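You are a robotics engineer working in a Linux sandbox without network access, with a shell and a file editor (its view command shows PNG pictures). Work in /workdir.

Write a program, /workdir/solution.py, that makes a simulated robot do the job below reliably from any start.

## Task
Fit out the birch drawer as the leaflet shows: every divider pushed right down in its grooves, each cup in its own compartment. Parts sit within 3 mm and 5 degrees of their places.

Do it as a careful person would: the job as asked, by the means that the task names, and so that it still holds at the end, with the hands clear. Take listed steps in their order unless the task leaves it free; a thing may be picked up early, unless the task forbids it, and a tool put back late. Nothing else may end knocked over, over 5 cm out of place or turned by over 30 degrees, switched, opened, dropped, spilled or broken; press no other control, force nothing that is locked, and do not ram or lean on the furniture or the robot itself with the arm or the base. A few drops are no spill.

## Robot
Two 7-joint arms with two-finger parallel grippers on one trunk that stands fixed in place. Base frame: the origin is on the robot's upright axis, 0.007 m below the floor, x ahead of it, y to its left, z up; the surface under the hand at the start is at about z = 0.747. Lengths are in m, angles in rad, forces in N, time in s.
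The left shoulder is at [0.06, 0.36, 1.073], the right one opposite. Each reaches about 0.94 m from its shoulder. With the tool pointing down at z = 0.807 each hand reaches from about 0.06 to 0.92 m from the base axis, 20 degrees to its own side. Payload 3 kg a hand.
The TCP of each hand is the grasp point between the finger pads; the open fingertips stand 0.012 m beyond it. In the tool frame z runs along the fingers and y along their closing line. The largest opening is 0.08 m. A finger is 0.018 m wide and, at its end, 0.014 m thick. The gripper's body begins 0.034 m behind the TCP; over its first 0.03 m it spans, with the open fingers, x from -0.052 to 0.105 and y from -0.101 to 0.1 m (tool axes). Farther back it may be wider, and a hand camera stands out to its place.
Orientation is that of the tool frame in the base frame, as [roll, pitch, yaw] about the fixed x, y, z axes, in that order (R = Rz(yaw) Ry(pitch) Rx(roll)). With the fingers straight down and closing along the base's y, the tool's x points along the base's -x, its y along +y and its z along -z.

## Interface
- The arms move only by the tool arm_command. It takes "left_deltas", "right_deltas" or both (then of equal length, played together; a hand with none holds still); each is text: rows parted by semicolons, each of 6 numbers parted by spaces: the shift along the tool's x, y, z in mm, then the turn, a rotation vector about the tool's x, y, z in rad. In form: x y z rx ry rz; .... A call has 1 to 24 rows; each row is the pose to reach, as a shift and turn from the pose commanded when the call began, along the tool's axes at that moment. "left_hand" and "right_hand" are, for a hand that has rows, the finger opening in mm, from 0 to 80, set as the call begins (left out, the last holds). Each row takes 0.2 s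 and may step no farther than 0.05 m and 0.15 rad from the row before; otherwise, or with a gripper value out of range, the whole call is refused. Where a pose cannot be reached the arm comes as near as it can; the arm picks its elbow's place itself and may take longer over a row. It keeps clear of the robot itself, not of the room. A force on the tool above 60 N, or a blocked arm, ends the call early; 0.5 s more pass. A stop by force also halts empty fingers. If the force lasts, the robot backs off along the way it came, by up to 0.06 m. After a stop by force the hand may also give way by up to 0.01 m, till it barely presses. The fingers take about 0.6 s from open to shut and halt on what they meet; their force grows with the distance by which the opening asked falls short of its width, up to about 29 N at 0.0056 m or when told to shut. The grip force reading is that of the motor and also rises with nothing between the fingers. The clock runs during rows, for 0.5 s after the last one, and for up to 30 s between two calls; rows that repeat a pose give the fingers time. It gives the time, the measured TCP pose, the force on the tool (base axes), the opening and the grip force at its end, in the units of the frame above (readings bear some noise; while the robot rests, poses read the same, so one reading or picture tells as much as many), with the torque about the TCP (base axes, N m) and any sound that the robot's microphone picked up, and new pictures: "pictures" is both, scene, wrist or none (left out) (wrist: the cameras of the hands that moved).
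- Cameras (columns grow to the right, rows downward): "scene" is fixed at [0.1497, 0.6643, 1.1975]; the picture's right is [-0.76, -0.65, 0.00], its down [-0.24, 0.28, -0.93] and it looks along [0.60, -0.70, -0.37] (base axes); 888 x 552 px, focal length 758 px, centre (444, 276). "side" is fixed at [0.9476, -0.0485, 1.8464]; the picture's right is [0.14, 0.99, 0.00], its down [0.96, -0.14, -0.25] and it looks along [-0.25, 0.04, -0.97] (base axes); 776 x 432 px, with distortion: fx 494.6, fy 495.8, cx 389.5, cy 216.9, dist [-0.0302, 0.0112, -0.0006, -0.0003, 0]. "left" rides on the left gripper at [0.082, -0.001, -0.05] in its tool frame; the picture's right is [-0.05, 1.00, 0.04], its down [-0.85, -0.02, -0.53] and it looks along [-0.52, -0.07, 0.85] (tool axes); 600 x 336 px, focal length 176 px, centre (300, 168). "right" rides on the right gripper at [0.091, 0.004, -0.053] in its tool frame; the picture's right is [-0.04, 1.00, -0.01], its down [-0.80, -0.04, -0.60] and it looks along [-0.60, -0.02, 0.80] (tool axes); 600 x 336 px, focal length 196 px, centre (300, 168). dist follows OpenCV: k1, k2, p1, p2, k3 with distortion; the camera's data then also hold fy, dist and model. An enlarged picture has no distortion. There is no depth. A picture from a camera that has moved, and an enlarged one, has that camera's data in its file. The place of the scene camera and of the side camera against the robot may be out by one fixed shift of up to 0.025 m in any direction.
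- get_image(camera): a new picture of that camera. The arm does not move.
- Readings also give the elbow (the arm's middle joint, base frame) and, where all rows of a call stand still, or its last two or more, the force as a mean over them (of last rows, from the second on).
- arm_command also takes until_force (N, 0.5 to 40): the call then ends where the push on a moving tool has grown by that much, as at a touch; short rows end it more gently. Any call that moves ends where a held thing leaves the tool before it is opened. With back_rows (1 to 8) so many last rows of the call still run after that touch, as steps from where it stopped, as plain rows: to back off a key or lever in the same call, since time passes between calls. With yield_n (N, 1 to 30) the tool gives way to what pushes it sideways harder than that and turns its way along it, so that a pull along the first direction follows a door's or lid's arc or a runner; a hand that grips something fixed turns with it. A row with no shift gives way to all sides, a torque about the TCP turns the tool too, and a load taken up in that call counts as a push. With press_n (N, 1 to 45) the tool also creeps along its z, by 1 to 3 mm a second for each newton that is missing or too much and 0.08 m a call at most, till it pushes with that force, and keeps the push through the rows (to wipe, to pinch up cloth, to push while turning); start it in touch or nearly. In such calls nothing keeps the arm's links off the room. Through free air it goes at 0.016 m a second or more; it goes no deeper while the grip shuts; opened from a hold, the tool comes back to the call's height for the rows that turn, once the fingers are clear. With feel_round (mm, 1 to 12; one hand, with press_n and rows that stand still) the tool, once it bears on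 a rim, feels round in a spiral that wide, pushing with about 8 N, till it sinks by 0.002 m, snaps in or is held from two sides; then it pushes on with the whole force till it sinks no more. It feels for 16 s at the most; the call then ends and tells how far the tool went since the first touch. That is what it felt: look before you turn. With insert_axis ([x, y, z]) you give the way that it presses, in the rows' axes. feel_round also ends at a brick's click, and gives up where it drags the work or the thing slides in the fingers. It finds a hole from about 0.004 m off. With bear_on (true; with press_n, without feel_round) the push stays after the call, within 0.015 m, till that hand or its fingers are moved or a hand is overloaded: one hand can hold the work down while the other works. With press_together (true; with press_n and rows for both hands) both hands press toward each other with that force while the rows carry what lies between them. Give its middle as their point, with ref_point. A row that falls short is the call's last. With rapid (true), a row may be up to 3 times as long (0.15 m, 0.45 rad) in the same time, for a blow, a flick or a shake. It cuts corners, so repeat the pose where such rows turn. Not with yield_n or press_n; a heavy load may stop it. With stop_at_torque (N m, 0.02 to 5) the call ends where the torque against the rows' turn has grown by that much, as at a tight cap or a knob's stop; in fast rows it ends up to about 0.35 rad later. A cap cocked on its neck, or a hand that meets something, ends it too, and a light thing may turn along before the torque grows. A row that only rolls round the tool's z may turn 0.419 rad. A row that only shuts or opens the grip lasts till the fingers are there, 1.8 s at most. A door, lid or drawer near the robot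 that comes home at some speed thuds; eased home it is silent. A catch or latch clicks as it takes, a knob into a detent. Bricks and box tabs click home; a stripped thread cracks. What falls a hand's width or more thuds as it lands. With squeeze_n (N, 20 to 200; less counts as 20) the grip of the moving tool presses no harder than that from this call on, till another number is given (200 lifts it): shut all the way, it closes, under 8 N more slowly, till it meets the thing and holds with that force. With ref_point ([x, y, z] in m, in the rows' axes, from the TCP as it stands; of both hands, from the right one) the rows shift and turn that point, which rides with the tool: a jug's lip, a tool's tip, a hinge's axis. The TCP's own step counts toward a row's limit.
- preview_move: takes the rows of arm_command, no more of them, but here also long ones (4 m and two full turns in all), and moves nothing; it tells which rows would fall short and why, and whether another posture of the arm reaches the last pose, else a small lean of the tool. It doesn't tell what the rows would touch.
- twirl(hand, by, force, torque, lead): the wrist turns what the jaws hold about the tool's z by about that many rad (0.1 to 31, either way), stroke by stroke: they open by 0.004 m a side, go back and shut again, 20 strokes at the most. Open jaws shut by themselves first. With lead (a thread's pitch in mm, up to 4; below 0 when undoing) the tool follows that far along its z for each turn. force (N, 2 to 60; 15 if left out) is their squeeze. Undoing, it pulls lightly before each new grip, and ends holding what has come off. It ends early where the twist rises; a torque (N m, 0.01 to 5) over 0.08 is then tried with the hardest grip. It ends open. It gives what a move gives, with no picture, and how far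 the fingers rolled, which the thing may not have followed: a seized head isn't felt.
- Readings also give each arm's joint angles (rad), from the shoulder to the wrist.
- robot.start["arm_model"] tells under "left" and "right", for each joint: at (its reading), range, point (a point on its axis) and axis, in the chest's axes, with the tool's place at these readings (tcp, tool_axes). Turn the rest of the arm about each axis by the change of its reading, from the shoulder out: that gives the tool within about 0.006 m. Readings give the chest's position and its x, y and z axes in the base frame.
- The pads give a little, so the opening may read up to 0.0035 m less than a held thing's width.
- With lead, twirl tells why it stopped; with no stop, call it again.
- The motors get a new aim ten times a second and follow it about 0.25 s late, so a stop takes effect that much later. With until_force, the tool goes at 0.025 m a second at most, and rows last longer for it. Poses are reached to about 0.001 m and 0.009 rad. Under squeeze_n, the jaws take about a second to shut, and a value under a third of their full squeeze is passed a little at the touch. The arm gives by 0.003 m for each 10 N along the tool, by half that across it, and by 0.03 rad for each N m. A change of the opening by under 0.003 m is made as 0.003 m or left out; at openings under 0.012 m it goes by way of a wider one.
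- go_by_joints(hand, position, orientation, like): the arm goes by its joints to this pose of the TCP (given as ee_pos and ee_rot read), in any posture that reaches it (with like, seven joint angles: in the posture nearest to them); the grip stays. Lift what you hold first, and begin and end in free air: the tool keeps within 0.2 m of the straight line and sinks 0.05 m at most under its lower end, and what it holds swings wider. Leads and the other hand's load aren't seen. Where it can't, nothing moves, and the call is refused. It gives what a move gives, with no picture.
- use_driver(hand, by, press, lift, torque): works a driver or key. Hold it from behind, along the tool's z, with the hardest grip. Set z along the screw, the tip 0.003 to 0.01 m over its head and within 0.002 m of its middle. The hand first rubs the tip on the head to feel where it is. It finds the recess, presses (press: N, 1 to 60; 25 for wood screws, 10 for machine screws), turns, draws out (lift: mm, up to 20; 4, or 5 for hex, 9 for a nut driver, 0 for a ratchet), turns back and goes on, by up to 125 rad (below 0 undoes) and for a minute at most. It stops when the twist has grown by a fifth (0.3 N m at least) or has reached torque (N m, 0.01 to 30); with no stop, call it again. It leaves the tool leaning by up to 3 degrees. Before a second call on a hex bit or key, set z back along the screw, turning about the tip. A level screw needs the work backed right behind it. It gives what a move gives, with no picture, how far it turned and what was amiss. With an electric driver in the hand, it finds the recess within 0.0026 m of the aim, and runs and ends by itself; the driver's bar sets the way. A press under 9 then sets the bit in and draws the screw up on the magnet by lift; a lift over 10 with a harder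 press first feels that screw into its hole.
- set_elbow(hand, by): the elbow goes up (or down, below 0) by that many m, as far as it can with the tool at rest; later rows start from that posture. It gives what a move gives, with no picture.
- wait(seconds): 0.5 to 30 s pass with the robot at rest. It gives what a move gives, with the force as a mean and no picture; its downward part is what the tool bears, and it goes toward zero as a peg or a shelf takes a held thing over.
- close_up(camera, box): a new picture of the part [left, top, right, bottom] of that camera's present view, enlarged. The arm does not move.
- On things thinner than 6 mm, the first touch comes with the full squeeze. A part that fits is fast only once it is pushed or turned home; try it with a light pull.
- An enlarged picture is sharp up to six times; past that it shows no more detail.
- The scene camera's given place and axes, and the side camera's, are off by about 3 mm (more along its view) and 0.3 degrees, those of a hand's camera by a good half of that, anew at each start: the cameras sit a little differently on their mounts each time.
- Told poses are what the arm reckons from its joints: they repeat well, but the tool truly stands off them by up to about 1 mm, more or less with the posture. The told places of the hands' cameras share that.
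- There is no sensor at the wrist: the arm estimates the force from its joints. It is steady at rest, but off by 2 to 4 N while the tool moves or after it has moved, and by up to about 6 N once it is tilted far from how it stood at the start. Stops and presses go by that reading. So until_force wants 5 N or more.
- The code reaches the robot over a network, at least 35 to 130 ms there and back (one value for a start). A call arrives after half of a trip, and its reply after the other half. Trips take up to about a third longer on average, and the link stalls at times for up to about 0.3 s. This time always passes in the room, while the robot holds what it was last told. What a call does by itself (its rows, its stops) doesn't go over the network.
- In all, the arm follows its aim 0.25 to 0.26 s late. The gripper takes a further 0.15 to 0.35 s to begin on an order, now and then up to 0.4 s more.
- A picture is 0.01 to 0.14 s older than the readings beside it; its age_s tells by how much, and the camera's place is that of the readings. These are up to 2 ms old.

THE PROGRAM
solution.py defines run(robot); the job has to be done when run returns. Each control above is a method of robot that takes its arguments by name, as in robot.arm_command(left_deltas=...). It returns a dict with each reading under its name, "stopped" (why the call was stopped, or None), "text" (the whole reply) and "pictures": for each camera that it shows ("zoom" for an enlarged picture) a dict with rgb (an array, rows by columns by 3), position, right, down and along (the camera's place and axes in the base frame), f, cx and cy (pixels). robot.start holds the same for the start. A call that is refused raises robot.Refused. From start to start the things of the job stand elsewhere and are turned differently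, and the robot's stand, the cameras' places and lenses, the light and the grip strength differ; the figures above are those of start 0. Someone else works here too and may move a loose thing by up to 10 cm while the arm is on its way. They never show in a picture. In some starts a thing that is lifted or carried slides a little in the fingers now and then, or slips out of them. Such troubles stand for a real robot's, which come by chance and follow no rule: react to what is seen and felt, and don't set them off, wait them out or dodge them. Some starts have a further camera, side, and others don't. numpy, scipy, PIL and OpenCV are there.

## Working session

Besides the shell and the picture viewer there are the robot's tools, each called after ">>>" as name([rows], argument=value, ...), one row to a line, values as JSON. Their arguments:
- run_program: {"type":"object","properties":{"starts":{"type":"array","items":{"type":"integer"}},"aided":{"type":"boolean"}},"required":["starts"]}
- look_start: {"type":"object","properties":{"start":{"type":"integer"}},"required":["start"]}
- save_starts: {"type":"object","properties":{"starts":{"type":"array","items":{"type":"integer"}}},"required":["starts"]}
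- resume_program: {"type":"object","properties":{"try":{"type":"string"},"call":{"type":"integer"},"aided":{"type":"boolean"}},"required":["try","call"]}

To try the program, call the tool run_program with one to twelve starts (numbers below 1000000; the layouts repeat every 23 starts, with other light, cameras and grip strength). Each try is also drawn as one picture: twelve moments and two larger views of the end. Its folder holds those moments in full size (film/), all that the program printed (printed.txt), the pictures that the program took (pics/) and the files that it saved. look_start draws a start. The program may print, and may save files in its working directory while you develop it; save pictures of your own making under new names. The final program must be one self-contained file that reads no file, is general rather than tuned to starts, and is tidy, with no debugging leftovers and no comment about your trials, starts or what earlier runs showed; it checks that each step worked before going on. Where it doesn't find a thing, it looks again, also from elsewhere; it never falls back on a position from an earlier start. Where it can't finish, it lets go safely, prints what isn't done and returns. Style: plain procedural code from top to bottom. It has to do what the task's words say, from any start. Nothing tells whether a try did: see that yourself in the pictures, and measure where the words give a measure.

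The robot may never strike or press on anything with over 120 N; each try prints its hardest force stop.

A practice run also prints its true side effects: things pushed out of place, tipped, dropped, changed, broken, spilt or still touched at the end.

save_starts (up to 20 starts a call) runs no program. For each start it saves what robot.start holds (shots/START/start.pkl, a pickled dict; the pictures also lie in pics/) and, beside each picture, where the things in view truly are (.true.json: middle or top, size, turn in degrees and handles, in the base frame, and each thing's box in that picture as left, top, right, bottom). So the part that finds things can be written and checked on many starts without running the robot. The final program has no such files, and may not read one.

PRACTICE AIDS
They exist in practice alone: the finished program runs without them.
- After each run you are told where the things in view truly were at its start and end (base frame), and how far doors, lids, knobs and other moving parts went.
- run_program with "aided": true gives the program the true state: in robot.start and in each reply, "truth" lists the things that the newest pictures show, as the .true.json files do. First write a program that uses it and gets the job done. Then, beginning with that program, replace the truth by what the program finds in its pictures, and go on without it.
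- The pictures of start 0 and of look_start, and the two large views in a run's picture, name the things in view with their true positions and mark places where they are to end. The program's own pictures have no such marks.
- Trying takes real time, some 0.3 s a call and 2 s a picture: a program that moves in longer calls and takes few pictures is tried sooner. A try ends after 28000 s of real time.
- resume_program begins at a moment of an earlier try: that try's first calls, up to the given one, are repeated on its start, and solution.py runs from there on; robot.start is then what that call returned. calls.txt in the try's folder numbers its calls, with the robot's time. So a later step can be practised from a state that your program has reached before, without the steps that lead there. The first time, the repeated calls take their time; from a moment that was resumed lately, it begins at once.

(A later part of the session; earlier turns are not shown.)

```bash
cd /workdir; cat src/00_head.py src/10_motion.py
```

```text
from itertools import permutations

import cv2
import numpy as np
from numpy.linalg import inv, norm
from scipy.ndimage import gaussian_filter
from scipy.spatial import ConvexHull
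from scipy.spatial.distance import cdist
from scipy.spatial.transform import Rotation

UP = np.array([0.0, 0.0, 1.0])
HANDS = ('left', 'right')

# The arms.
UPPER_ARM, FOREARM, FOREARM_KINK, WRIST_BACK, WRIST_OUT = 0.327, 0.393, 0.21, 0.207, 0.088
STRETCH = 0.716
ARM_STIFFNESS, HARDEST_PUSH = 3300, 56
ROLL_MIDDLE, ROLL_SPAN = {'left': -0.785, 'right': 0.785}, 2.75

# Balls (x, y, z, radius) round the fingers, the hand, its camera and the wrist, in the tool's axes.
HAND_BALLS = np.array([[0, 45, 0, 15], [0, -45, 0, 15], [0, 80, -60, 38], [0, -80, -60, 38], [-35, 0, -60, 25], [95, 0, -65, 38],
                       [0, 0, -140, 60], [0, 0, -250, 70]]) / 1000

# The edges of a shut finger that its camera sees, in the tool's axes.
FINGER_EDGES = np.array([[[9, 2, 9.54], [9, 13, 9.54]], [[9, 9.4, -4], [9, 9.4, 8.5]], [[9, 14.29, -4], [9, 14.29, 8.5]],
                         [[-9, 1, -5.48], [-9, 5.5, -5.48]], [[-7, 8.46, -5.48], [7, 8.46, -5.48]]]) / 1000

# About how high the work lies; the true height is measured.
TABLE = 0.747

# Nothing is put down nearer to the robot than this.
NEAREST = 0.34

# The kit at its nominal size; the real size is this times a measured scale.
DRAWER_DEPTH, DRAWER_WIDTH, DRAWER_HEIGHT, WALL, FLOOR = 0.264, 0.404, 0.061, 0.012, 0.006
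THICK, HEIGHT = 0.010, 0.045
GROOVE_WIDTH, GROOVE_DEPTH = 0.0116, 0.0035
LENGTH = {'rail': 0.385, 'grooved': 0.167, 'short': 0.073}
COLUMN, ROW = 0.078, 0.040
RAIL_X, GROOVED_X, BACK_X = 0.047, -0.039, 0.086
RACK_FLOOR, RACK_TOP = 0.006, 0.016
CUP_RADIUS, CUP_WALL, CUP_HEIGHT = 0.029, 0.0032, 0.062
LEAFLET_WIDTH, LEAFLET_HEIGHT, LEAFLET_FOOT, LEAFLET_LEAN = 0.42, 0.307, 0.005, np.pi / 6

# How much wider than a thing the fingers open to take it and to let it go.
TAKING_PLAY = {'rail': 0.010, 'grooved': 0.016, 'short': 0.014, 'cup': 0.018}
LEAVING_PLAY = {'rail': 0.012, 'grooved': 0.012, 'short': 0.010, 'cup': 0.012}

# Where a board can be taken, counted from its middle.
GRIP_OFFSETS = {'rail': (0, 0.022, 0.058, 0.078, 0.098, 0.136, 0.158, 0.18), 'grooved': (0.02, 0.058), 'short': (0, 0.012, 0.022)}

COUNT = {'rail': 1, 'grooved': 4, 'short': 7, 'cup': 3}
HUES = (80, 80, 12)
BLUENESS = {'red cup': -0.36, 'white cup': -0.03, 'blue cup': 0.24}

S = {}


class Setback(Exception):
    """A step went wrong and can be tried again after a fresh look."""


class Stuck(Exception):
    """The job cannot go on."""


# ---------------------------------------------------------------- poses

def turn(vector):
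    return Rotation.from_rotvec(vector).as_matrix()


def pose(position, axes=np.eye(3)):
    T = np.zeros(np.shape(position)[:-1] + (4, 4))
    T[..., :3, :3], T[..., :3, 3], T[..., 3, 3] = axes, position, 1
    return T


def upright(x, y, z, yaw):
    return pose([x, y, z], turn(UP * yaw))


def carry(T, points):
    return np.asarray(points, float) @ T[:3, :3].T + T[:3, 3]


def shifted(T, shift):
    return pose(T[:3, 3] + shift, T[:3, :3])


def at_height(T, z):
    return shifted(T, UP * (z - T[2, 3]))


def yaw_of(T):
    return np.arctan2(T[1, 0], T[0, 0])


def wrap(angle, period=2 * np.pi):
    return (angle + period / 2) % period - period / 2


def gap(A, B):
    """Shift and turn that lead from pose A to pose B, in A's axes."""
    D = inv(A) @ B
    return D[:3, 3], Rotation.from_matrix(D[:3, :3]).as_rotvec()


def between(A, B, share):
    shift, spin = gap(A, B)
    return A @ pose(shift * share, turn(spin * share))


def tool_axes(yaw, pitch=0.0, roll=0.0):
    """Fingers down, the camera facing along yaw; a positive pitch lifts the camera."""
    angles = np.stack(np.broadcast_arrays(yaw, roll, pitch), -1)
    return Rotation.from_euler('ZXY', angles).as_matrix() * [-1, 1, -1]


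# ---------------------------------------------------------------- arms

def other(hand):
    return HANDS[hand == 'left']


def side_of(hand):
    return 1 if hand == 'left' else -1


def posture(hand, T):
    """For a tool pose, or a stack of them: the way from shoulder to wrist, its length, and the last joint's roll."""
    z = T[..., :3, 2]
    arm = T[..., :3, 3] - WRIST_BACK * z - S['shoulder'][hand]
    inward = (arm * z).sum(-1, keepdims=True) * z - arm
    inward /= norm(inward, axis=-1, keepdims=True)
    arm += WRIST_OUT * inward
    roll = np.arctan2((inward * T[..., :3, 1]).sum(-1), (inward * T[..., :3, 0]).sum(-1))
    return arm, norm(arm, axis=-1), wrap(roll - ROLL_MIDDLE[hand]) + ROLL_MIDDLE[hand]


def bend(hand, T):
    """The sine of the angle by which the tool points under the line of the forearm."""
    arm, distance, _ = posture(hand, T)
    corner = np.arccos(np.minimum((distance ** 2 + FOREARM ** 2 - UPPER_ARM ** 2) / (2 * distance * FOREARM), 1))
    dip = corner + FOREARM_KINK - np.arcsin(arm[..., 2] / distance)
    outward = (T[..., :2, 2] * arm[..., :2]).sum(-1) / norm(arm[..., :2], axis=-1)
    return -outward * np.sin(dip) - T[..., 2, 2] * np.cos(dip)


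def wall_room(T):
    """How far hand and wrist keep from the wall."""
    plane = S['wall'] @ T
    return (plane[..., :3] @ HAND_BALLS[:, :3].T - HAND_BALLS[:, 3]).min(-1) + plane[..., 3]


def off_wall(T, room):
    return shifted(T, S['wall'][:3] * max(room - wall_room(T), 0))


def reaches(hand, T, stretch=STRETCH):
    arm, distance, roll = posture(hand, T)
    free = (arm[..., 2] + S['shoulder'][hand][2] > S['table'] + 0.14) & (T[..., 2, 2] < -0.35) & (wall_room(T) > 0.008)
    return (0.26 < distance) & (distance < stretch) & (abs(roll - ROLL_MIDDLE[hand]) < ROLL_SPAN) & free


def tool(hand):
    reading = S['reading']
    return pose(reading[hand + '_ee_pos'], Rotation.from_euler('xyz', reading[hand + '_ee_rot']).as_matrix())


def opening(hand):
    return S['reading'][hand + '_grip_width']


def load(hand):
    return S['reading'][hand + '_force'][2]


def send(hand, poses, width=None, touching=False, **options):
    """One call with a row for each pose. True if all rows ran."""
    aim = S['aim'][hand]
    rows = []
    for T in poses:
        shift, spin = gap(aim, T)
        rows.append(' '.join('%.5f' % v for v in np.r_[shift * 1000, spin]))
    if width is not None:
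        options[hand + '_hand'] = float(np.clip(width * 1000, 0, 80))
    options[hand + '_deltas'] = '; '.join(rows)
    reading = S['reading'] = S['robot'].arm_command(**options)
    whole = reading['stopped'] is None and 'out of reach' not in reading['text']
    if not whole or 'press_n' in options:
        S['aim'][hand], S['trust'][hand] = tool(hand), 0
    elif touching:
        S['aim'][hand] = poses[-1]
    else:
        # The commanded pose is not told: it is averaged from where the free arm comes to rest.
        astray = norm(gap(poses[-1], tool(hand))[0]) > 0.004
        S['trust'][hand] = 1 if astray else min(S['trust'][hand] + 1, 5)
        S['aim'][hand] = between(poses[-1], tool(hand), 1 / S['trust'][hand])
    return whole


def move(hand, *waypoints, step=0.045, rest=0, **options):
    """Straight lines through the waypoints, then `rest` rows at rest. True if it got there."""
    poses = [S['aim'][hand]]
    for T in waypoints:
        start = poses[-1]
        shift, spin = gap(start, T)
        count = max(1, int(np.ceil(max(norm(shift) / step, norm(spin) / 0.125))))
        poses += [between(start, T, (i + 1) / count) for i in range(count)]
    poses = poses[1:] + poses[-1:] * rest
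    for first in range(0, len(poses), 24):
        if not send(hand, poses[first:first + 24], **options):
            return False
    return True


def twisted(hand):
    return abs(S['reading'][hand + '_joint angles'][2]) > 0.75


def straighten(hand, height):
    """Move by move the elbow drifts out, where there may be a wall, and the upper arm twists.
    This undoes both, the twist only in free air at that height. False if the arm was stopped."""
    x, y, _ = posture(hand, tool(hand))[0]
    if abs((S['reading'][hand + '_elbow'] - S['shoulder'][hand]) @ [-y, x, 0]) > 0.06 * np.hypot(x, y):
        S['reading'] = S['robot'].set_elbow(hand=hand, by=0.2)
    if not twisted(hand):
        return True
    if S['aim'][hand][2, 3] < height - 0.002 and not move(hand, at_height(S['aim'][hand], height)):
        return False
    reading = S['reading']
    joints = reading[hand + '_joint angles']
    like = [float(-side_of(hand) * np.arctan2(y, x)), float(joints[1] * np.cos(joints[2])), 0, *joints[3:]]
    try:
        S['reading'] = S['robot'].go_by_joints(hand=hand, position=reading[hand + '_ee_pos'], orientation=reading[hand + '_ee_rot'], like=like)
    except S['robot'].Refused:
        log('UNTWIST REFUSED', joints)
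        return True
    log('   untwist', hand, np.array(joints), np.array(S['reading'][hand + '_joint angles']), mm(S['aim'][hand], tool(hand)))
    S['aim'][hand], S['trust'][hand] = tool(hand), 0
    return S['reading']['stopped'] is None


def travel(hand, goal, height, rest=0, width=None):
    """Up to the height, across with the wrist turning the way its joint allows, and down to the goal."""
    start = S['aim'][hand]
    ends = [at_height(T, max(T[2, 3], height)) for T in (start, goal)]
    yaws, leans = [], []
    for T in ends:
        lean = Rotation.align_vectors([T[:3, 2]], [-UP])[0]
        yaw = yaw_of(pose(np.zeros(3), -lean.as_matrix().T @ T[:3, :3]))
        dx, dy, _ = T[:3, 3] - S['shoulder'][hand]
        unwound = np.arctan2(dy, dx) + posture(hand, T)[2]
        yaws.append(unwound + wrap(yaw - unwound))
        leans.append(lean.as_rotvec())
    sweep = np.hypot(yaws[1] - yaws[0], norm(leans[1] - leans[0]))
    count = max(1, int(np.ceil(max(norm(ends[1][:3, 3] - ends[0][:3, 3]) / 0.044, sweep / 0.115))))
    waypoints = ends[:1] if start[2, 3] < height - 0.002 else []
    for share in np.linspace(0, 1, count + 1)[1:]:
        position, yaw, lean = ((1 - share) * a + share * b for a, b in ([T[:3, 3] for T in ends], yaws, leans))
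        waypoints.append(off_wall(pose(position, turn(lean) @ tool_axes(yaw)), 0.025))
    while straighten(hand, height):
        leg = 3 if twisted(hand) else 8
        if len(waypoints) < leg + 4:
            return move(hand, *waypoints, goal, rest=rest, width=width)
        if not move(hand, *waypoints[:leg], width=width, touching=True):
            break
        del waypoints[:leg]
    return False
```

```bash
cd /workdir; cat src/20_vision.py
```

```text
# ---------------------------------------------------------------- shapes

def grooved_line(start, end, grooves):
    """Corners from start to end, with grooves cut to the left at these distances from the middle."""
    start, end = np.array(start), np.array(end)
    along = (end - start) / norm(end - start)
    deep = np.array([-along[1], along[0]]) * GROOVE_DEPTH
    corners = [start]
    for at in sorted(grooves):
        near, far = ((start + end) / 2 + along * (at + side * GROOVE_WIDTH / 2) for side in (-1, 1))
        corners += [near, near + deep, far + deep, far]
    return corners


def ring(corners, z):
    points = np.c_[corners, np.full(len(corners), z)]
    return np.stack([points, np.roll(points, -1, 0)], 1)


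def prism(corners, bottom, top):
    low, high = ring(corners, bottom), ring(corners, top)
    return np.concatenate([high, low, np.stack([low[:, 0], high[:, 0]], 1)])


def rectangle(x, y):
    return np.array([[-x, -y], [x, -y], [x, y], [-x, y]])


def make_shapes():
    """Edges and solid boxes of each kind of thing, about the middle of its underside."""
    columns, rows = COLUMN * np.array([-1.5, -0.5, 0.5, 1.5]), ROW * np.array([-1, 0, 1])
    shapes = {}
    for kind, grooves in (('rail', columns), ('grooved', rows), ('short', np.zeros(0))):
        x, y = LENGTH[kind] / 2, THICK / 2
        corners = grooved_line([-x, -y], [x, -y], grooves) + [[x, -y]] + grooved_line([x, y], [-x, y], grooves) + [[-x, y]]
        starts, ends = np.r_[-x, grooves + GROOVE_WIDTH / 2], np.r_[grooves - GROOVE_WIDTH / 2, x]
        boxes = [[[a, -y, 0], [b, y, HEIGHT]] for a, b in zip(starts, ends)]
        boxes.append([[-x, GROOVE_DEPTH - y, 0], [x, y - GROOVE_DEPTH, HEIGHT]])
        shapes[kind] = {'edges': prism(corners, 0, HEIGHT), 'boxes': np.array(boxes)}

    a, b, top = DRAWER_DEPTH / 2, DRAWER_WIDTH / 2, DRAWER_HEIGHT
    x, y = a - WALL, b - WALL
    sides = np.r_[GROOVED_X + rows, RAIL_X]
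    inner = (grooved_line([-x, -y], [-x, y], columns) + grooved_line([-x, y], [x, y], sides)
             + grooved_line([x, y], [x, -y], columns) + grooved_line([x, -y], [-x, -y], -sides))
    boxes = [[[-a, -b, 0], [a, b, FLOOR]]]
    for side in (-1, 1):
        boxes.append([[side * (x + GROOVE_DEPTH), -b, 0], [side * a, b, top]])
        boxes.append([[-a, side * (y + GROOVE_DEPTH), 0], [a, side * b, top]])
        for u, v in zip(np.r_[-b, columns + GROOVE_WIDTH / 2], np.r_[columns - GROOVE_WIDTH / 2, b]):
            boxes.append([[side * x, u, 0], [side * a, v, top]])
        for u, v in zip(np.r_[-a, sides + GROOVE_WIDTH / 2], np.r_[sides - GROOVE_WIDTH / 2, a]):
            boxes.append([[u, side * y, 0], [v, side * b, top]])
    outer = prism(rectangle(a, b), 0, top)
    shapes['drawer'] = {'edges': np.concatenate([outer, prism(inner, FLOOR, top)]), 'boxes': np.sort(boxes, 1)}

    angles = np.linspace(0, 2 * np.pi, 48, endpoint=False)
    circle = np.c_[np.cos(angles), np.sin(angles)]
    rings = ((CUP_RADIUS, CUP_HEIGHT), (CUP_RADIUS - CUP_WALL, CUP_HEIGHT), (CUP_RADIUS - 0.0006, 0.0006))
    shapes['cup'] = {'edges': np.concatenate([ring(circle * radius, z) for radius, z in rings]),
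                     'boxes': np.array([[[-u, -v, 0], [u, v, CUP_HEIGHT]] for u, v in circle[2:11:2] * CUP_RADIUS])}

    y, z = LEAFLET_WIDTH / 2, LEAFLET_HEIGHT
    shapes['leaflet'] = {'edges': np.roll(ring([[-y, 0], [y, 0], [y, z], [-y, z]], 0), 1, 2), 'boxes': np.array([[[0, -y, 0], [0.1, y, z]]])}
    return shapes


SHAPES = make_shapes()


def shape(kind, scale=None):
    scale = 1 if kind == 'leaflet' else scale or S['scale']
    return SHAPES[kind]['edges'] * scale, SHAPES[kind]['boxes'] * scale


def skin(kind, count=300):
    """Points all over a thing's hull, and the normals there."""
    hull = ConvexHull(shape(kind)[0][:, 0])
    triangles = hull.points[hull.simplices]
    areas = np.cumsum(norm(np.cross(*np.diff(triangles, axis=1).swapaxes(0, 1)), axis=1))
    pick = np.searchsorted(areas, (np.arange(count) + 0.5) / count * areas[-1])
    shares = np.diff(np.sort(np.outer(np.arange(count), [0.7549, 0.5698]) % 1), prepend=0, append=1)
    return (shares[..., None] * triangles[pick]).sum(1), hull.equations[pick, :3]


def along_edges(edges, counts):
    """So many evenly spread points on each edge, and the edge's direction at each."""
    index = np.repeat(np.arange(len(edges)), counts)
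    share = (np.arange(len(index)) - np.repeat(np.cumsum(counts) - counts, counts) + 0.5) / counts[index]
    run = (edges[:, 1] - edges[:, 0])[index]
    return edges[index, 0] + run * share[:, None], run / norm(run, axis=1, keepdims=True)


def finger_boxes(width):
    parts = ((0, 0.0145, -0.007, 0.0105), (0.005, 0.021, -0.017, -0.008), (0.011, 0.027, -0.035, -0.017))
    return np.sort([[[-0.0095, side * (width / 2 + inner), back], [0.0095, side * (width / 2 + outer), front]]
                    for side in (-1, 1) for inner, outer, back, front in parts], 1)


def hand_boxes(width):
    """Boxes round all that the hand hides from its camera, in the tool's axes."""
    body = [[[-0.022, -0.102, -0.11], [0.022, 0.102, -0.034]], [[-0.052, -0.018, -0.08], [-0.022, 0.018, -0.034]]]
    return np.concatenate([body, finger_boxes(width) + [[-0.001], [0.001]]])


# ---------------------------------------------------------------- pictures

def eye_of(picture):
    axes = Rotation.from_matrix(np.c_[picture['right'], picture['down'], picture['along']]).as_matrix()
    return pose(picture['position'], axes)


def project(view, points):
    """Pixel places of points, counted so that the first pixel's middle is 0."""
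    local = carry(inv(view['eye']), points)
    return local[..., :2] / np.maximum(local[..., 2:], 1e-4) * view['f'] + view['centre'] - 0.5


def in_frame(view, pixels, margin=0):
    return ((pixels > margin) & (pixels < np.array(view['image'].shape[1::-1]) - 1 - margin)).all(-1)


def read_pixels(image, pixels):
    flat = np.clip(pixels, -10, 10000).astype(np.float32).reshape(len(pixels), -1, 2)
    values = cv2.remap(image, flat, None, cv2.INTER_LINEAR, borderMode=cv2.BORDER_REPLICATE)
    return values.reshape(pixels.shape[:-1] + image.shape[2:])


def solid(thing):
    return thing['T'], shape(thing['kind'])[1]


def free_sight(view, points, solids):
    """The share of the way to each point that is clear of the camera's own hand and the solids."""
    share = np.ones(len(points))
    for T, boxes in list(solids) + view['blinds']:
        eye = carry(inv(T), view['eye'][:3, 3])
        rays, met = carry(inv(T), points) - eye + 1e-12, np.arange(len(points))
        for group in (np.array([[boxes[:, 0].min(0), boxes[:, 1].max(0)]]), boxes):
            low, high = ((bound - eye).T[..., None] / rays[met].T[:, None] for bound in (group[:, 0] + 0.0001, group[:, 1] - 0.0001))
            enter, leave = np.minimum(low, high).max(0), np.maximum(low, high).min(0)
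            first = np.where((enter < leave) & (leave > 0), enter, 1).min(0)
            met, first = met[first < 1], first[first < 1]
        share[met] = np.minimum(share[met], first)
    return share


def hidden(view, points, solids):
    return free_sight(view, points, solids) < 1


def depth_map(view, solids):
    """For every second pixel: how deep, up to a metre, the view is free."""
    v, u = np.mgrid[:view['image'].shape[0]:2, :view['image'].shape[1]:2] + 0.5
    rays = np.c_[(np.c_[u.ravel(), v.ravel()] - view['centre']) / view['f'], np.ones(u.size)]
    return free_sight(view, carry(view['eye'], rays), solids).reshape(u.shape)


def hues(view, colours):
    """The cells, by redness, blueness and brightness, of these colours; the drawer's own is the same for both cameras."""
    logs = np.log((colours + 1) / S['camera'][view['hand']]['tint'])
    cells = np.clip(logs @ [[25, 0, 1], [-25, -25, 1], [0, 25, 1]] + [30, 30, 9], 0, np.subtract(HUES, 1))
    return np.ravel_multi_index(np.moveaxis(cells.astype(int), -1, 0), HUES)


def edge_field(image, blur=0.8):
    """Edges as doubled directions (cos, sin), nearly 1 long on the crest of any clear edge."""
    image = cv2.GaussianBlur(image, (0, 0), blur)
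    gx, gy = (cv2.Scharr(image, cv2.CV_32F, *order) / 32 for order in ((1, 0), (0, 1)))
    field = np.dstack([(gx * gx - gy * gy).sum(2), (2 * gx * gy).sum(2)])
    power = norm(field, axis=2) + 1e-9
    strength = np.sqrt(power)
    crest = cv2.dilate(strength, np.ones((3, 3), np.uint8))
    weight = (strength / crest) ** 2 * strength / (strength + 2.5)
    return (field * (weight / power)[..., None]).astype(np.float32)


def doubled(directions):
    """Doubled direction of the normal to lines with these directions."""
    angle = 2 * np.arctan2(directions[..., 1], directions[..., 0])
    return -np.stack([np.cos(angle), np.sin(angle)], -1)


def detect(views, outline, z, centre, half, yaws, pitch, count=1, solids=()):
    """Best places (score, x, y, yaw) for a level outline at height z, within `half` of the centre."""
    radius = int(norm(outline[..., :2], axis=2).max() / pitch) + 2
    xs, ys = (c + pitch * np.arange(-int(h / pitch) - radius, int(h / pitch) + radius + 1) for c, h in zip(centre, half))
    grid = np.dstack(np.broadcast_arrays(xs[None], ys[:, None], z))
    total, number = 0, 0.2
    for view in views:
        pixels, rays = project(view, grid), view['eye'][:3, 3] - grid
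        coarse = grid[::3, ::3]
        seen = in_frame(view, pixels[::3, ::3], 4)
        seen[seen] = ~hidden(view, coarse[seen], solids)
        weight = (cv2.resize(seen.astype(np.float32), grid.shape[1::-1]) > 0.9) * (rays[..., 2] / norm(rays, axis=2)) ** 4
        shrink = pitch * view['f'] / rays[0, 0, 2]
        image = cv2.GaussianBlur(np.float32(view['image']), (0, 0), 0.3 * shrink if shrink > 1.3 else 0.1)
        total += edge_field(read_pixels(image, pixels), 0.6) * (weight * read_pixels(view['unclaimed'], pixels))[..., None]
        number += weight
    field = (total / number[..., None]).astype(np.float32)

    lengths = norm(outline[:, 1] - outline[:, 0], axis=1)
    counts = np.ceil(lengths / (0.25 * pitch)).astype(int)
    points, directions = along_edges(outline, counts)
    weights = np.repeat(lengths / counts, counts)
    lengthwise = np.abs(directions[:, 0]) > 0.707
    best, best_yaw = np.zeros((2, len(ys) - 2 * radius, len(xs) - 2 * radius))
    for yaw in yaws:
        R = turn(UP * yaw)
        cells = np.rint(points @ R.T / pitch).astype(int) + radius
        score = 1
        for group in (lengthwise, ~lengthwise):
            kernel = np.zeros((2 * radius + 1, 2 * radius + 1, 2), np.float32)
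            marks = doubled(directions[group] @ R.T) * (weights[group] / weights[group].sum())[:, None]
            np.add.at(kernel, (cells[group, 1], cells[group, 0]), marks)
            score = score * np.maximum(cv2.matchTemplate(field, kernel, cv2.TM_CCORR) + 0.02, 0)
        best_yaw[score > best] = yaw
        best = np.maximum(best, score)
    rows, columns = np.nonzero(best == cv2.dilate(best, np.ones((5, 5), np.uint8)))
    order = np.argsort(-best[rows, columns])[:count]
    return [(np.sqrt(best[r, c]), xs[c + radius], ys[r + radius], best_yaw[r, c]) for r, c in zip(rows[order], columns[order])]


def visible_marks(view, edges, T, solids, spacing=4.0):
    """Points and directions, a few pixels apart, on those edges of a thing at T that the view shows."""
    lengths = norm(edges[:, 1] - edges[:, 0], axis=1)
    nearest = norm(carry(T, edges.mean(1)) - view['eye'][:3, 3], axis=1)
    counts = np.clip(lengths * view['f'] / nearest / spacing + 0.3, 1, 250).astype(int)
    points, directions = along_edges(edges, counts)
    pixels = project(view, carry(T, points))
    stride = norm(project(view, carry(T, points + directions * np.repeat(lengths / np.maximum(counts, 1), counts)[:, None])) - pixels, axis=1)
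    keep = in_frame(view, pixels, 4) & (np.diff(np.floor(np.cumsum(np.minimum(stride / spacing, 1))), prepend=0) > 0)
    keep[keep] = ~hidden(view, carry(T, points[keep]), solids)
    return points[keep], directions[keep]


def find_edges(view, points, directions, reach):
    """For points on edges: how far off, in pixels, the picture has edges, how strong they are,
    and by how many pixels each point's edge moves with the point."""
    pixels = project(view, points)
    tangent = project(view, points + 1e-4 * directions) - pixels
    tangent /= norm(tangent, axis=1, keepdims=True) + 1e-12
    normal = tangent[:, ::-1] * [-1, 1]
    slope = np.stack([((project(view, points + 1e-5 * axis) - pixels) * normal).sum(1) / 1e-5 for axis in np.eye(3)], 1)
    steps = np.arange(-reach - 1.5, reach + 1.6, 0.5)
    spots = pixels[:, None, None] + steps[:, None, None] * normal[:, None, None] + np.array([[-1.2], [0], [1.2]]) * tangent[:, None, None]
    profile = read_pixels(view['smooth'], spots).mean(2)
    rise = norm(profile[:, 2:] - profile[:, :-2], axis=2)
    before, here, after = rise[:, :-2], rise[:, 1:-1], rise[:, 2:]
    crest = (here > before) & (here >= after) & (here > 2.0)
    offsets = steps[2:-2] + 0.25 * (after - before) / np.maximum(2 * here - before - after, 1e-6)
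    return np.where(crest, offsets, 0), np.where(crest, here, 0), slope


def fit_edges(views, edges, boxes, T, give, reach=3.0, solids=()):
    """Moves a shape from T till its edges lie on those in the views. `give` tells how far it may
    shift and turn along its own axes, and grow. Gives pose, growth and the share of edges found."""
    give = np.array(give, float) + 1e-9
    moved, growth, share = np.zeros(7), 1.0, 0.0
    for width in (reach, max(0.6 * reach, 1.5), 1.5, 1.0):
        offsets, strengths, slopes = [], [], []
        for view in views:
            points, directions = visible_marks(view, edges * growth, T, list(solids) + [(T, boxes * growth)])
            if len(points):
                offset, strength, slope = find_edges(view, carry(T, points), directions @ T[:3, :3].T, np.ceil(2 * width))
                slope = slope @ T[:3, :3]
                offsets.append(offset)
                strengths.append(strength)
                slopes.append(np.c_[slope, np.cross(points, slope), (points * slope).sum(1)])
        if sum(map(len, offsets)) < 12:
            return T, growth, 0.0
        offsets, strengths, J = np.vstack(offsets), np.vstack(strengths), np.vstack(slopes) * give
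        trust = strengths / (strengths + 6)
        step, each = np.zeros(7), np.arange(len(J))
        for _ in range(5):
            misses = offsets - (J @ step)[:, None]
            merit = trust / (1 + (misses / width) ** 2) ** 2
            pick = merit.argmax(1)
            weight = merit[each, pick] * 4 / width ** 2
            step = np.linalg.solve(J.T @ (J * weight[:, None]) + np.eye(7), J.T @ (weight * offsets[each, pick]) - moved)
        moved += step
        T = T @ pose((step * give)[:3], turn((step * give)[3:6]))
        growth *= 1 + step[6] * give[6]
        share = ((np.abs(misses) < 0.9) & (strengths > 2.5)).any(1).mean()
    return T, growth, share


def agreement(view, T, points, directions, shifts=0):
    """For each mark of a thing at T: nearly 1 where the view has an edge that runs its way."""
    tangents = project(view, carry(T, points + 1e-4 * directions)) - project(view, carry(T, points))
    return (read_pixels(view['field'], project(view, carry(T, points + shifts))) * doubled(tangents)).sum(-1)


def best_shift(views, edges, boxes, T, shifts, solids=()):
    """The score and the pose, among T shifted along its own axes, whose edges lie best on those in the views."""
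    total, count = np.zeros(len(shifts)), 1e-9
    for view in views:
        points, directions = visible_marks(view, edges, T, list(solids) + [(T, boxes)], spacing=8.0)
        if len(points):
            total, count = total + agreement(view, T, points, directions, shifts[:, None]).sum(1), count + len(points)
    return total.max() / count, T @ pose(shifts[total.argmax()])


def softened(view, blur):
    return dict(view, field=cv2.GaussianBlur(view['field'], (0, 0), blur))


def read_chart(view, chart, points):
    """What a chart of every second pixel holds for each point, given in the camera's axes; 0 for those out of sight."""
    depth, (rows, columns) = np.maximum(points[..., 2, :], 1e-4), view['depth'].shape
    u, v = ((points[..., k, :] / depth * view['f'] + view['centre'][k]).astype(int) // 2 for k in (0, 1))
    seen = (u >= 0) & (u < columns) & (v >= 0) & (v < rows)
    cells = (v * columns + u) * seen
    return view[chart].take(cells) * (seen & (depth < view['depth'].take(cells) + 0.002))


def lattice(halves, step):
    axes = [np.arange(-round(half / step), round(half / step) + 1) * step for half in halves]
    return np.stack(np.meshgrid(*axes), -1).reshape(-1, 3)
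```

```bash
cd /workdir; cat src/30_look.py
```

```text
# ---------------------------------------------------------------- looking

def parked(hand):
    """Beside the drawer, and far enough out for the elbow to stay over the shoulder."""
    return off_wall(pose([0.46, side_of(hand) * max(side_of(hand) * S['home'][1] + 0.43, 0.34), 0.98], tool_axes(0)), 0.06)


def park(hand):
    if norm(gap(S['aim'][hand], parked(hand))[0]) > 0.02:
        travel(hand, parked(hand), S['table'] + 0.18)


def snap(hand, points=None, most=4.0):
    """A view from a hand's camera, enlarged as far as the points, if any, allow."""
    camera = S['camera'][hand]
    size, zoom = camera['size'], 1.0
    if points is not None:
        pixels = np.clip(project(dict(camera, eye=tool(hand) @ camera['mount']), points), 0, size)
        low, high = pixels.min(0), pixels.max(0)
        zoom = min(most, *(size / (high - low + 1)))
    if zoom < 1.1:
        picture = S['robot'].get_image(camera=hand)['pictures'][hand]
    else:
        corner = np.clip((low + high - size / zoom) / 2, 0, size - size / zoom)
        picture = S['robot'].close_up(camera=hand, box=np.r_[corner, corner + size / zoom].tolist())['pictures']['zoom']
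    T = eye_of(picture) @ inv(camera['told'])
    image = picture['rgb'].astype(np.float32)
    return {'image': np.uint8(image), 'smooth': cv2.GaussianBlur(image, (0, 0), 0.6), 'field': edge_field(image),
            'unclaimed': np.ones(image.shape[:2], np.uint8), 'hand': hand,
            'f': picture['f'], 'centre': np.array([picture['cx'], picture['cy']]),
            'eye': T @ camera['mount'], 'tool': T, 'blinds': [(T, hand_boxes(opening(hand)))]}


def viewpoint(hand, target, yaw, tilt, distance):
    """The tool pose at which the camera faces along yaw and sees the target at that tilt from plumb."""
    axes = tool_axes(yaw, max(0.44 - tilt, -0.4))
    eye = target + distance * turn(UP * yaw) @ [-np.sin(tilt), 0, np.cos(tilt)]
    return pose(eye - axes @ S['camera'][hand]['mount'][:3, 3], axes)


def look(hand, target, yaw, tilt, distance):
    """Aims the camera at the target, as near to that tilt as the arm allows."""
    park(other(hand))
    for lean in np.arange(tilt, 1.0, 0.05):
        goal = viewpoint(hand, target, yaw, lean, distance)
        if reaches(hand, goal, 0.70):
            return travel(hand, goal, S['table'] + 0.18, rest=3)
    return False


def watch(hand, T):
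    """Brings the idle hand to where it sees the face of a board at T, from its own side of the table."""
    options = []
    for yaw in -side_of(hand) * np.radians(np.arange(30, 151, 5)):
        goal = viewpoint(hand, np.r_[T[:2, 3], S['table'] + 0.08], yaw, 1.15, 0.35)
        if reaches(hand, goal, 0.69) and goal[0, 3] < 0.8 and wall_room(goal) > 0.08:
            options.append((abs(np.cos(yaw - yaw_of(T))) ** 2 + 0.1 * abs(yaw), goal))
    need(options, 'the idle hand cannot look on')
    travel(hand, min(options, key=lambda option: option[0])[1], S['table'] + 0.18, width=0.08, rest=3)


def calibrate(hand):
    """Finds how the camera truly sits on the hand, from the edges of the fingers."""
    told, fits = S['camera'][hand]['told'], []
    for y in (0.3, 0.2, 0.36):
        travel(hand, pose([0.45, y * side_of(hand), 0.97], tool_axes(0, 0.7)), 0.97, rest=3, width=0.08)
        view = dict(snap(hand, tool(hand)[None, :3, 3], 2.2), blinds=[])
        edges = FINGER_EDGES + [0, opening(hand) / 2, 0]
        fingers = np.concatenate([edges, edges * [1, -1, 1]]), np.zeros((1, 2, 3))
        for depth in np.arange(-10, 11) / 1000:
            T = best_shift([view], *fingers, view['tool'], (lattice([0.007, 0.007, 0], 0.0003) + UP * depth) @ told[:3, :3].T)[1]
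            T, _, share = fit_edges([view], *fingers, T, [0.002] * 3 + [0.0023] * 3 + [0], reach=2.0)
            fits.append((share, inv(T) @ view['eye']))
        share, S['camera'][hand]['mount'] = max(fits + [(0.5, told)], key=lambda fit: fit[0])
        log('calib', hand, share, mm(told, S['camera'][hand]['mount']))
        if share > 0.8:
            return


def corners(kind, T, margin=0.0):
    boxes = shape(kind)[1]
    low, high = boxes[:, 0].min(0) - [margin, margin, 0], boxes[:, 1].max(0) + [margin, margin, 0]
    return carry(T, np.stack(np.meshgrid(*zip(low, high)), -1).reshape(-1, 3))


def outline(kind, scale=None):
    """The edges round the top of a standing thing."""
    edges = shape(kind, scale)[0]
    if kind in LENGTH:
        x, y, z = edges.max((0, 1))
        return ring(rectangle(x, y), z)
    return edges[(edges[..., 2] > edges[..., 2].max() - 1e-6).all(1)]


def cup_ring(walls):
    """Points round a cup's top, so many wall thicknesses in from its outside."""
    share = 1 - walls * CUP_WALL / CUP_RADIUS
    return outline('cup')[:48, 0] * [share, share, 1]


def find_drawer():
    """Finds the drawer, and with it the table's height and the scale of the kit."""
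    for hand, y in (('left', 0.0), ('right', -0.1), ('left', 0.25), ('right', -0.3)):
        look(hand, [0.66, y, S['table'] + DRAWER_HEIGHT], -0.3 * side_of(hand), 0.3, 0.42)
        wide = snap(hand)
        yaws = np.radians(np.arange(-36, 37, 2))
        score, x, y, yaw, scale = max(
            detect([wide], outline('drawer', s), S['table'] + DRAWER_HEIGHT * s, (0.64, y), (0.2, 0.35), yaws, 0.004)[0] + (s,)
            for s in np.arange(0.88, 1.13, 0.02))
        if score < 0.35:
            continue
        T, growth, _ = fit_edges([wide], *shape('drawer', scale), upright(x, y, S['table'], yaw), [0.01, 0.01, 0, 0, 0, 0.05, 0.03])
        S['scale'] = scale = scale * growth
        look(hand, carry(T, [-0.02, 0, DRAWER_HEIGHT]), -0.3 * side_of(hand), 0.3, 0.18)
        views = [snap(hand)]
        # One view leaves the distance open: a nearer one picks it along that view's rays.
        eye, trials = wide['eye'][:3, 3], []
        for k in np.arange(0.92, 1.08, 0.003):
            placed = pose(eye + (T[:3, 3] - eye) * k, T[:3, :3])
            trials.append(best_shift(views, *shape('drawer', scale * k), placed, lattice([0.002, 0.002, 0], 0.001)) + (scale * k,))
        _, T, scale = max(trials, key=lambda trial: trial[0])
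        T, growth, share = fit_edges(views + [wide], *shape('drawer', scale), T, [0.01, 0.01, 0.01, 0, 0, 0.05, 0.03])
        if share > 0.5:
            # The grooves in the side walls tell which way round it stands.
            edges, boxes = shape('drawer', scale * growth)
            grooves = edges[(abs(edges[:, 0, 0]) < 0.1 * scale) & (np.ptp(edges[..., 2], axis=1) > 0.01)]
            T = max((T, T @ upright(0, 0, 0, np.pi)), key=lambda T: best_shift(views, grooves, boxes, T, lattice([0.002, 0.002, 0], 0.0005))[0])
            S.update(drawer={'kind': 'drawer', 'T': T}, home=T[:3, 3], scale=scale * growth, table=T[2, 3])
            return wide
    raise Stuck('the drawer was not found')


def find_wall():
    """Finds the line, right of the kit, where the table's colour ends."""
    look('right', S['home'] - [0.1, 0.25, 0], 0, 0.2, 0.38)
    view = snap('right')
    yaw, distance = choices(np.radians(np.arange(-25, 25, 0.5)), np.arange(0.48, 0.95, 0.003))
    normals = turn(yaw[:, None] * UP)[..., 1]
    lines = (S['home'] - normals * distance[:, None])[:, None] + np.cross(normals, UP)[:, None] * np.linspace(-0.25, 0.25, 30)[:, None]
    inside, outside = (project(view, lines + side * normals[:, None]) for side in (0.006, -0.006))
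    steps = np.diff(np.log((read_pixels(view['smooth'], inside) + 1) / (read_pixels(view['smooth'], outside) + 1)))
    scores = norm((np.clip(steps, -0.2, 0.2) * in_frame(view, outside)[..., None]).mean(1), axis=1)
    best = scores.argmax()
    S['wall'] = np.r_[normals[best], distance[best] - normals[best] @ S['home']]
    log('wall %.1f %.3f %.2f %.2f' % (np.degrees(yaw[best]), distance[best], scores.max(), scores[abs(distance - distance[best]) > 0.04].max()))


def find_leaflet(views):
    soft = [softened(view, view['f'] / 150) for view in views]
    trials, fits = [], []
    for yaw in np.radians(np.arange(-30, 31, 1.5)):
        T = upright(*S['drawer']['T'][:3, 3] + [0.3, 0, LEAFLET_FOOT], yaw) @ pose(np.zeros(3), turn([0, LEAFLET_LEAN, 0]))
        trials.append(best_shift(soft, *shape('leaflet'), T, lattice([0.14, 0.22, 0], 0.004) @ T[:3, :3]))
    for _, T in sorted(trials, key=lambda trial: -trial[0])[:6]:
        for reach in (6.0, 4.0):
            T, _, share = fit_edges(views, *shape('leaflet'), T, [0.01, 0.01, 0.01, 0.02, 0, 0.02, 0], reach)
        fits.append((share, T))
    S['leaflet'] = {'kind': 'leaflet', 'T': max(fits, key=lambda fit: fit[0])[1]}
    log('leaflet %.2f' % max(fit[0] for fit in fits), S['leaflet']['T'][:3, 3] * 1000, np.degrees(yaw_of(S['leaflet']['T'])))


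def nearest_views(views, T, count=6):
    """The views that have this place nearest to their middle."""
    return sorted(views, key=lambda view: norm(carry(inv(view['eye']), T[:3, 3]) * [0.7, 1, 0.4]))[:count]


def colours_at(view, points, solids):
    pixels = project(view, points)
    u, v = np.rint(pixels[in_frame(view, pixels) & ~hidden(view, points, solids)]).astype(int).T
    return view['smooth'][v, u]


def learn_colours(views):
    """Notes the colours of the tops and of the sides of the parts as they stand."""
    floor = carry(S['drawer']['T'], lattice([0.08, 0.15, 0], 0.01) + UP * 0.008)
    for hand in HANDS:
        S['camera'][hand]['tint'] = np.median(np.concatenate([colours_at(view, floor, []) for view in views if view['hand'] == hand]), 0)
    for thing in loose():
        points, normals = skin(thing['kind'], 1000)
        top, side = normals[:, 2] > 0.5, (normals[:, 2] < 0.5) & (points[:, 2] > RACK_TOP)
        faces = [(points[top] * [1, 0.6, 1], normals[top]), (points[side], normals[side])]
        for face, outward in faces + [(cup_ring(0.5), np.tile(UP, (48, 1)))] * (thing['kind'] == 'cup'):
            cells = []
            for view in views:
                eye = carry(inv(thing['T']), view['eye'][:3, 3])
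                facing = face[outward @ eye > 0.35 * norm(eye)]
                cells.extend(hues(view, colours_at(view, carry(thing['T'], facing), solids_but(None))))
            if len(cells) > 30:
                S['hues'].setdefault(thing['kind'], []).append(np.array(cells))


def weigh_colours(views):
    """Works out how typical each colour is of each kind of part in these views: 0 at best, falling with the odds."""
    def density(cells):
        return gaussian_filter(np.bincount(cells, minlength=np.prod(HUES)).reshape(HUES) / len(cells), [1.1, 1.1, 0.7]).ravel()

    def blend(top, side):
        """A leaning face is lit in between a top and a side."""
        return np.ravel_multi_index(np.add(*(np.unravel_index(np.resize(cells, 500), HUES) for cells in (top, side))) // 2, HUES)

    usual = density(np.concatenate([hues(view, view['smooth'][::3, ::3]).ravel() for view in views]))
    for kind, faces in S['hues'].items():
        samples = faces + [blend(*pair) for pair in zip(faces, faces[1:])]
        odds = [np.log(density(cells) / (usual + 1e-6) + 1e-6) for cells in samples]
        S['typical'][kind] = np.clip(np.max([each - np.median(each[cells]) for each, cells in zip(odds, samples)], 0), -6, 0)


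def blueness(views, T):
    rim = carry(T, cup_ring(0.5))
    colour = np.median(np.concatenate([colours_at(view, rim, []) for view in nearest_views(views, T, 3)] + [np.ones((1, 3))]), 0)
    return (colour[2] - colour[0]) / colour.sum()


def name_cups(views):
    cups = [thing for thing in loose() if thing['kind'] == 'cup']
    colours = [blueness(views, cup['T']) for cup in cups]
    free = [name for name in BLUENESS if all(thing['name'] != name for thing in fitted())]
    names = min(permutations(free, len(cups)), key=lambda names: norm([BLUENESS[name] - colour for name, colour in zip(names, colours)]))
    log('   colours', np.array(colours), names)
    for cup, name in zip(cups, names):
        cup['name'] = name


def missing(kind):
    return COUNT[kind] - sum(thing['kind'] == kind for thing in S['things'])


def claim(views, thing):
    """Strikes a known thing's edges out of the views."""
    for view in views:
        points = visible_marks(view, shape(thing['kind'])[0], thing['T'], [solid(thing)], 1.5)[0]
        u, v = np.rint(project(view, carry(thing['T'], points))).astype(int).T
        keep = np.ones_like(view['unclaimed'])
        keep[v, u] = 0
        view['unclaimed'] *= cv2.erode(keep, np.ones((3, 3), np.uint8))
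        view['field'] *= view['unclaimed'][..., None]


def refit(views, kind, T, play, solids):
    """Fits a thing that may have shifted and turned on what it rests on. Gives pose and the share of edges found."""
    steep = np.minimum(abs(T[2, :3]), 1)
    give = np.r_[play * np.sqrt(1 - steep ** 2), 0.04 * steep * [1, 1, kind != 'cup'], 0]
    return fit_edges(nearest_views(views, T), *shape(kind), T, give, solids=solids)[::2]


def stands(T):
    return T[2, 2] > 0.99


def standing_poses(views, kind):
    top, floor = outline(kind), S['table'] + RACK_FLOOR * S['scale'] * (kind != 'cup')
    yaws = [0] if kind == 'cup' else np.arange(0, np.pi, 0.0045 / LENGTH[kind])
    places = detect(views, top, floor + top[0, 0, 2], (0.66, S['drawer']['T'][1, 3]), (0.4, 0.66), yaws, 0.002, 24, solids_but(None))
    return [refit(views, kind, upright(x, y, floor, yaw), 0.002, solids_but(None))[0] for _, x, y, yaw in places]


def laid_down(kind):
    """A thing's pose as it lies on its side, about the middle of its underside."""
    _, y, z = shape(kind)[0].max((0, 1))
    return pose([0, z / 2, y], turn([np.pi / 2, 0, 0]))


def flipped(kind, T, axis):
    middle = pose(UP * shape(kind)[0][..., 2].max() / 2)
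    return T @ middle @ pose(np.zeros(3), turn(np.eye(3)[axis] * np.pi)) @ inv(middle)


def merits(views, points, normals, marks, poses):
    """For each of many poses of a thing: how well its skin covers the stray colour, how well its marks
    lie on the stray edges, and how well it keeps out of the known things."""
    planes = np.c_[normals, -(normals * points).sum(1)].T
    skin_points, edge_points = (np.c_[group, np.ones(len(group))].T for group in (points, marks))
    colour = edges = 0
    for view in views:
        seen_at, eyes = (inv(view['eye']) @ poses)[:, :3], inv(poses) @ view['eye'][:, 3]
        areas = np.maximum(eyes @ planes, 0) / cdist(eyes[:, :3], points) ** 3
        colour += (areas * read_chart(view, 'stray colour', seen_at @ skin_points)).mean(1)
        edges += read_chart(view, 'stray edges', seen_at @ edge_points).mean(1)
    outside = distances((poses[:, :3] @ skin_points[:, ::3]).swapaxes(1, 2).reshape(-1, 3), solids_but(None), 0) > -0.001
    return np.c_[colour, edges, outside.reshape(len(poses), -1).mean(1)]


def tumble(views, kind, spot, weights, random):
    """A random search about a spot, from coarse to fine, for the pose with the most merit."""
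    (points, normals), edges = skin(kind), shape(kind)[0]
    lengths = np.cumsum(norm(edges[:, 1] - edges[:, 0], axis=1))
    marks = along_edges(edges, np.diff(np.rint(200 * lengths / lengths[-1]), prepend=0).astype(int))[0]
    middle = pose(UP * points[:, 2].max() / 2)
    turning = np.minimum(0.025 / norm((points - middle[:3, 3])[:, None] * (1 - np.eye(3)), axis=2).max(0), 0.7)
    angles = random.uniform(-1, 1, (1200, 3)) * [np.pi, 2 * turning[1], np.pi]
    poses = pose(random.normal(spot, [0.003, 0.003, 0.01], (1200, 3)), Rotation.from_euler('ZYX', angles).as_matrix()) @ inv(middle)
    for spread in 0.75 ** np.arange(13):
        poses[:, 2, 3] = np.maximum(poses[:, 2, 3], S['table'] - (poses[:, 2, :3] @ points.T).min(1))
        best = poses[np.argsort(-merits(views, points, normals, marks, poses) @ weights)[:10]]
        shifts, spins = random.normal(0, spread, (2, 200, 3))
        poses = best[np.arange(200) % 10] @ middle @ pose(shifts * (0.008 + np.ptp(points, axis=0) / 8), turn(spins * turning)) @ inv(middle)
    return best[0]


def chart_strays(view, kind, tolerance):
    """Charts the edges, and the patches of a part's colour, that no known thing accounts for."""
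    if 'depth' not in view:
        view['depth'] = depth_map(view, solids_but(None))
        view['known'] = cv2.dilate(np.uint8(view['depth'] < depth_map(dict(view, blinds=[]), [solid(S['drawer'])])), None)
    gain = np.clip(1 + S['typical'][kind][hues(view, view['smooth'][::2, ::2])] / tolerance, -1, 1 - view['known'])
    view['stray colour'] = cv2.GaussianBlur(gain, (0, 0), 0.7)
    view['stray edges'] = np.subtract(*(cv2.GaussianBlur(norm(view['field'], axis=2), (0, 0), blur)[::2, ::2] for blur in (1.5, 6)))


def fallen_poses(views, kind):
    """Poses of a part, in any attitude, that would account for stray colour and edges."""
    spots = lattice([0.4, 0.66, 0.04], 0.008) + [0.66, S['drawer']['T'][1, 3], S['table'] + 0.045]
    swing, poses = 0.002 / shape(kind)[0][..., 0].max(), []
    for tolerance in (1.0, 2.5):
        votes = 0
        for view in views:
            chart_strays(view, kind, tolerance)
            votes += read_chart(view, 'stray colour', carry(inv(view['eye']), spots).T)
        for weight in (3, 20, 100) * 9:
            spot = spots[votes.argmax()]
            votes *= np.minimum(0.85 + 2 * norm(spots - spot, axis=1), 1) * (spots != spot).any(1)
            T = tumble(nearest_views(views, pose(spot), 8), kind, spot, [1, weight, 100], S['random'])
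            T = T if T[2, 2] > 0 else flipped(kind, T, 0)
            T = T if T[2, 1] > 0 else flipped(kind, T, 2)
            give = [0.002] * 3 + [0.05, swing, swing * (kind != 'cup'), 0]
            poses.append(fit_edges(nearest_views(views, T), *shape(kind), T, give, solids=solids_but(None))[0])
    return poses


def hollowness(views, T):
    """Above 0 if the views show a rim round the upper end of a cup at T, below 0 if they show that end plain."""
    rim, inside = (carry(T, cup_ring(walls)) for walls in (0.6, 2.0))
    total = 0
    for view in nearest_views(views, T, 10):
        pixels = project(view, np.array([rim, inside]))
        clear = in_frame(view, pixels).all(0) & ~hidden(view, inside, solids_but(None)) & (norm(pixels[0] - pixels[1], axis=1) > 2.5)
        if clear.sum() > 8 and carry(inv(T), view['eye'][:3, 3])[2] > CUP_HEIGHT + 0.03:
            contrast = abs(np.subtract(*np.log(read_pixels(view['smooth'], pixels[:, clear]).sum(-1) + 10)))
            total += (min(np.quantile(contrast, 0.75), 0.55) - 0.26) * norm(pixels[0] - pixels[1], axis=1)[clear].sum()
    return total


def wrong_end_up(views, kind, T):
    log('   hollow', hollowness(views, T), hollowness(views, flipped('cup', T, 0))) if kind == 'cup' and not stands(T) else 0
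    return kind == 'cup' and hollowness(views, T) < hollowness(views, flipped(kind, T, 0))


def evidence(views, kind, T):
    """How well its colour and the unclaimed edges, both along it and across, bear out a thing at T."""
    edges, boxes = shape(kind)
    core, solids = carry(T, box_points(boxes * [0.8, 0.5, 0.5], 0.004) + UP * 0.01), solids_but(None) + [(T, boxes)]
    if clearance(core, solids[:-1]) < 0 or core[:, 0].mean() < NEAREST - 0.06:
        return 0
    totals, counts, likeness = np.zeros(2), np.full(2, 30.0), [0]
    for view in nearest_views(views, T):
        points, directions = visible_marks(view, edges, T, solids)
        if len(points):
            lengthwise = abs(directions[:, 0]) > 0.707
            totals += np.bincount(lengthwise, agreement(view, T, points, directions), 2)
            counts += np.bincount(lengthwise, minlength=2)
        if kind in S['typical']:
            likeness.extend(S['typical'][kind][hues(view, colours_at(view, carry(T, skin(kind)[0]), solids))])
    return np.sqrt(np.maximum(totals / counts, 0).prod()) * np.interp(np.mean(likeness), [-5, -0.5], [0.6 * (kind == 'cup'), 1])


def adopt(views, kind, poses, least):
    """Adds the best borne out of these poses to the known things."""
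    trials = [(np.inf, T) for T in poses]
    while trials and missing(kind):
        bound, T = trials.pop()
        score = evidence(views, kind, T)
        if score >= bound:
            S['things'].append({'kind': kind, 'T': flipped(kind, T, 0) if wrong_end_up(views, kind, T) else T, 'name': kind})
            claim(views, S['things'][-1])
            log('   found', kind, '%.2f' % score, T[:3, 3] * 1000, '%.0f' % np.degrees(yaw_of(T)), '%.0f' % np.degrees(np.arccos(min(T[2, 2], 1))), off(S['things'][-1]))
        elif score > least:
            trials = sorted(trials + [(score, T)], key=lambda trial: trial[0])


def look_down(targets):
    views = []
    for x, y in targets:
        hand = HANDS[int(y < S['drawer']['T'][1, 3] / 2)]
        target = np.array([x, y, S['table'] + 0.05])
        look(hand, target, 0, 0.1, 0.26)
        views.append(snap(hand, [target], 1.5))
    return views


def move_drawer_to(T):
    S['drawer']['T'] = T
    for thing in fitted():
        thing['T'] = T @ thing['place']


def follow_drawer(views):
    T, top = S['drawer']['T'], outline('drawer')
    yaws = yaw_of(T) + np.radians(np.arange(-30, 31, 1))
    _, x, y, yaw = detect(views, top, S['table'] + top[0, 0, 2], T[:2, 3], (0.15, 0.15), yaws, 0.003)[0]
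    T, _, share = fit_edges(views, *shape('drawer'), upright(x, y, S['table'], yaw), [0.005, 0.005, 0, 0, 0, 0.03, 0], reach=4.0)
    log('   follow', mm(S['drawer']['T'], T), '%.2f' % share)
    move_drawer_to(T)


def look_round(spots):
    middle, before = S['home'][:2], S['drawer']['T'][:3, 3]
    views = look_down([middle + (x, side * y) for side in (1, -1) for x, y in spots] + [middle + (spots[1][0], 0.54)])
    follow_drawer(views)
    if norm(S['drawer']['T'][:3, 3] - before) > 0.025:
        S['home'] = S['home'] + S['drawer']['T'][:3, 3] - before
    return views


def survey(wide=None):
    """Looks all over the table for the parts that are not fitted yet; for those that do not stand where they
    should, it looks a second time from elsewhere. The first survey is given a wide view."""
    before, S['things'] = loose(), fitted()
    views = look_round([(-0.17, 0.11), (0.02, 0.11), (0.2, 0.11), (0.2, 0.36), (0.02, 0.36), (-0.15, 0.33)])
    if wide:
        find_leaflet([wide] + views)
    for thing in others(None):
        claim(views, thing)
    known = {kind: [refit(views, kind, thing['T'], 0.002, solids_but(None))[0] for thing in before if thing['kind'] == kind] for kind in COUNT}
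    for kind in COUNT:
        poses = standing_poses(views, kind) if wide else known[kind]
        adopt(views, kind, filter(stands, poses), 0.22)
    if wide:
        learn_colours(views)
    weigh_colours(views)
    if any(map(missing, COUNT)):
        more = look_round([(-0.26, 0.04), (-0.06, 0.02), (0.14, 0.02), (0.12, 0.24), (0.1, 0.42), (-0.07, 0.42), (-0.07, 0.24), (-0.26, 0.24)])
        for thing in others(None):
            claim(more, thing)
        views += more
        for kind in filter(missing, COUNT):
            poses = fallen_poses(views, kind) if kind in S['typical'] else []
            adopt(views, kind, known[kind] + poses + (standing_poses(views, kind) if kind == 'cup' or not poses else []), 0.18)
    name_cups(views)
```

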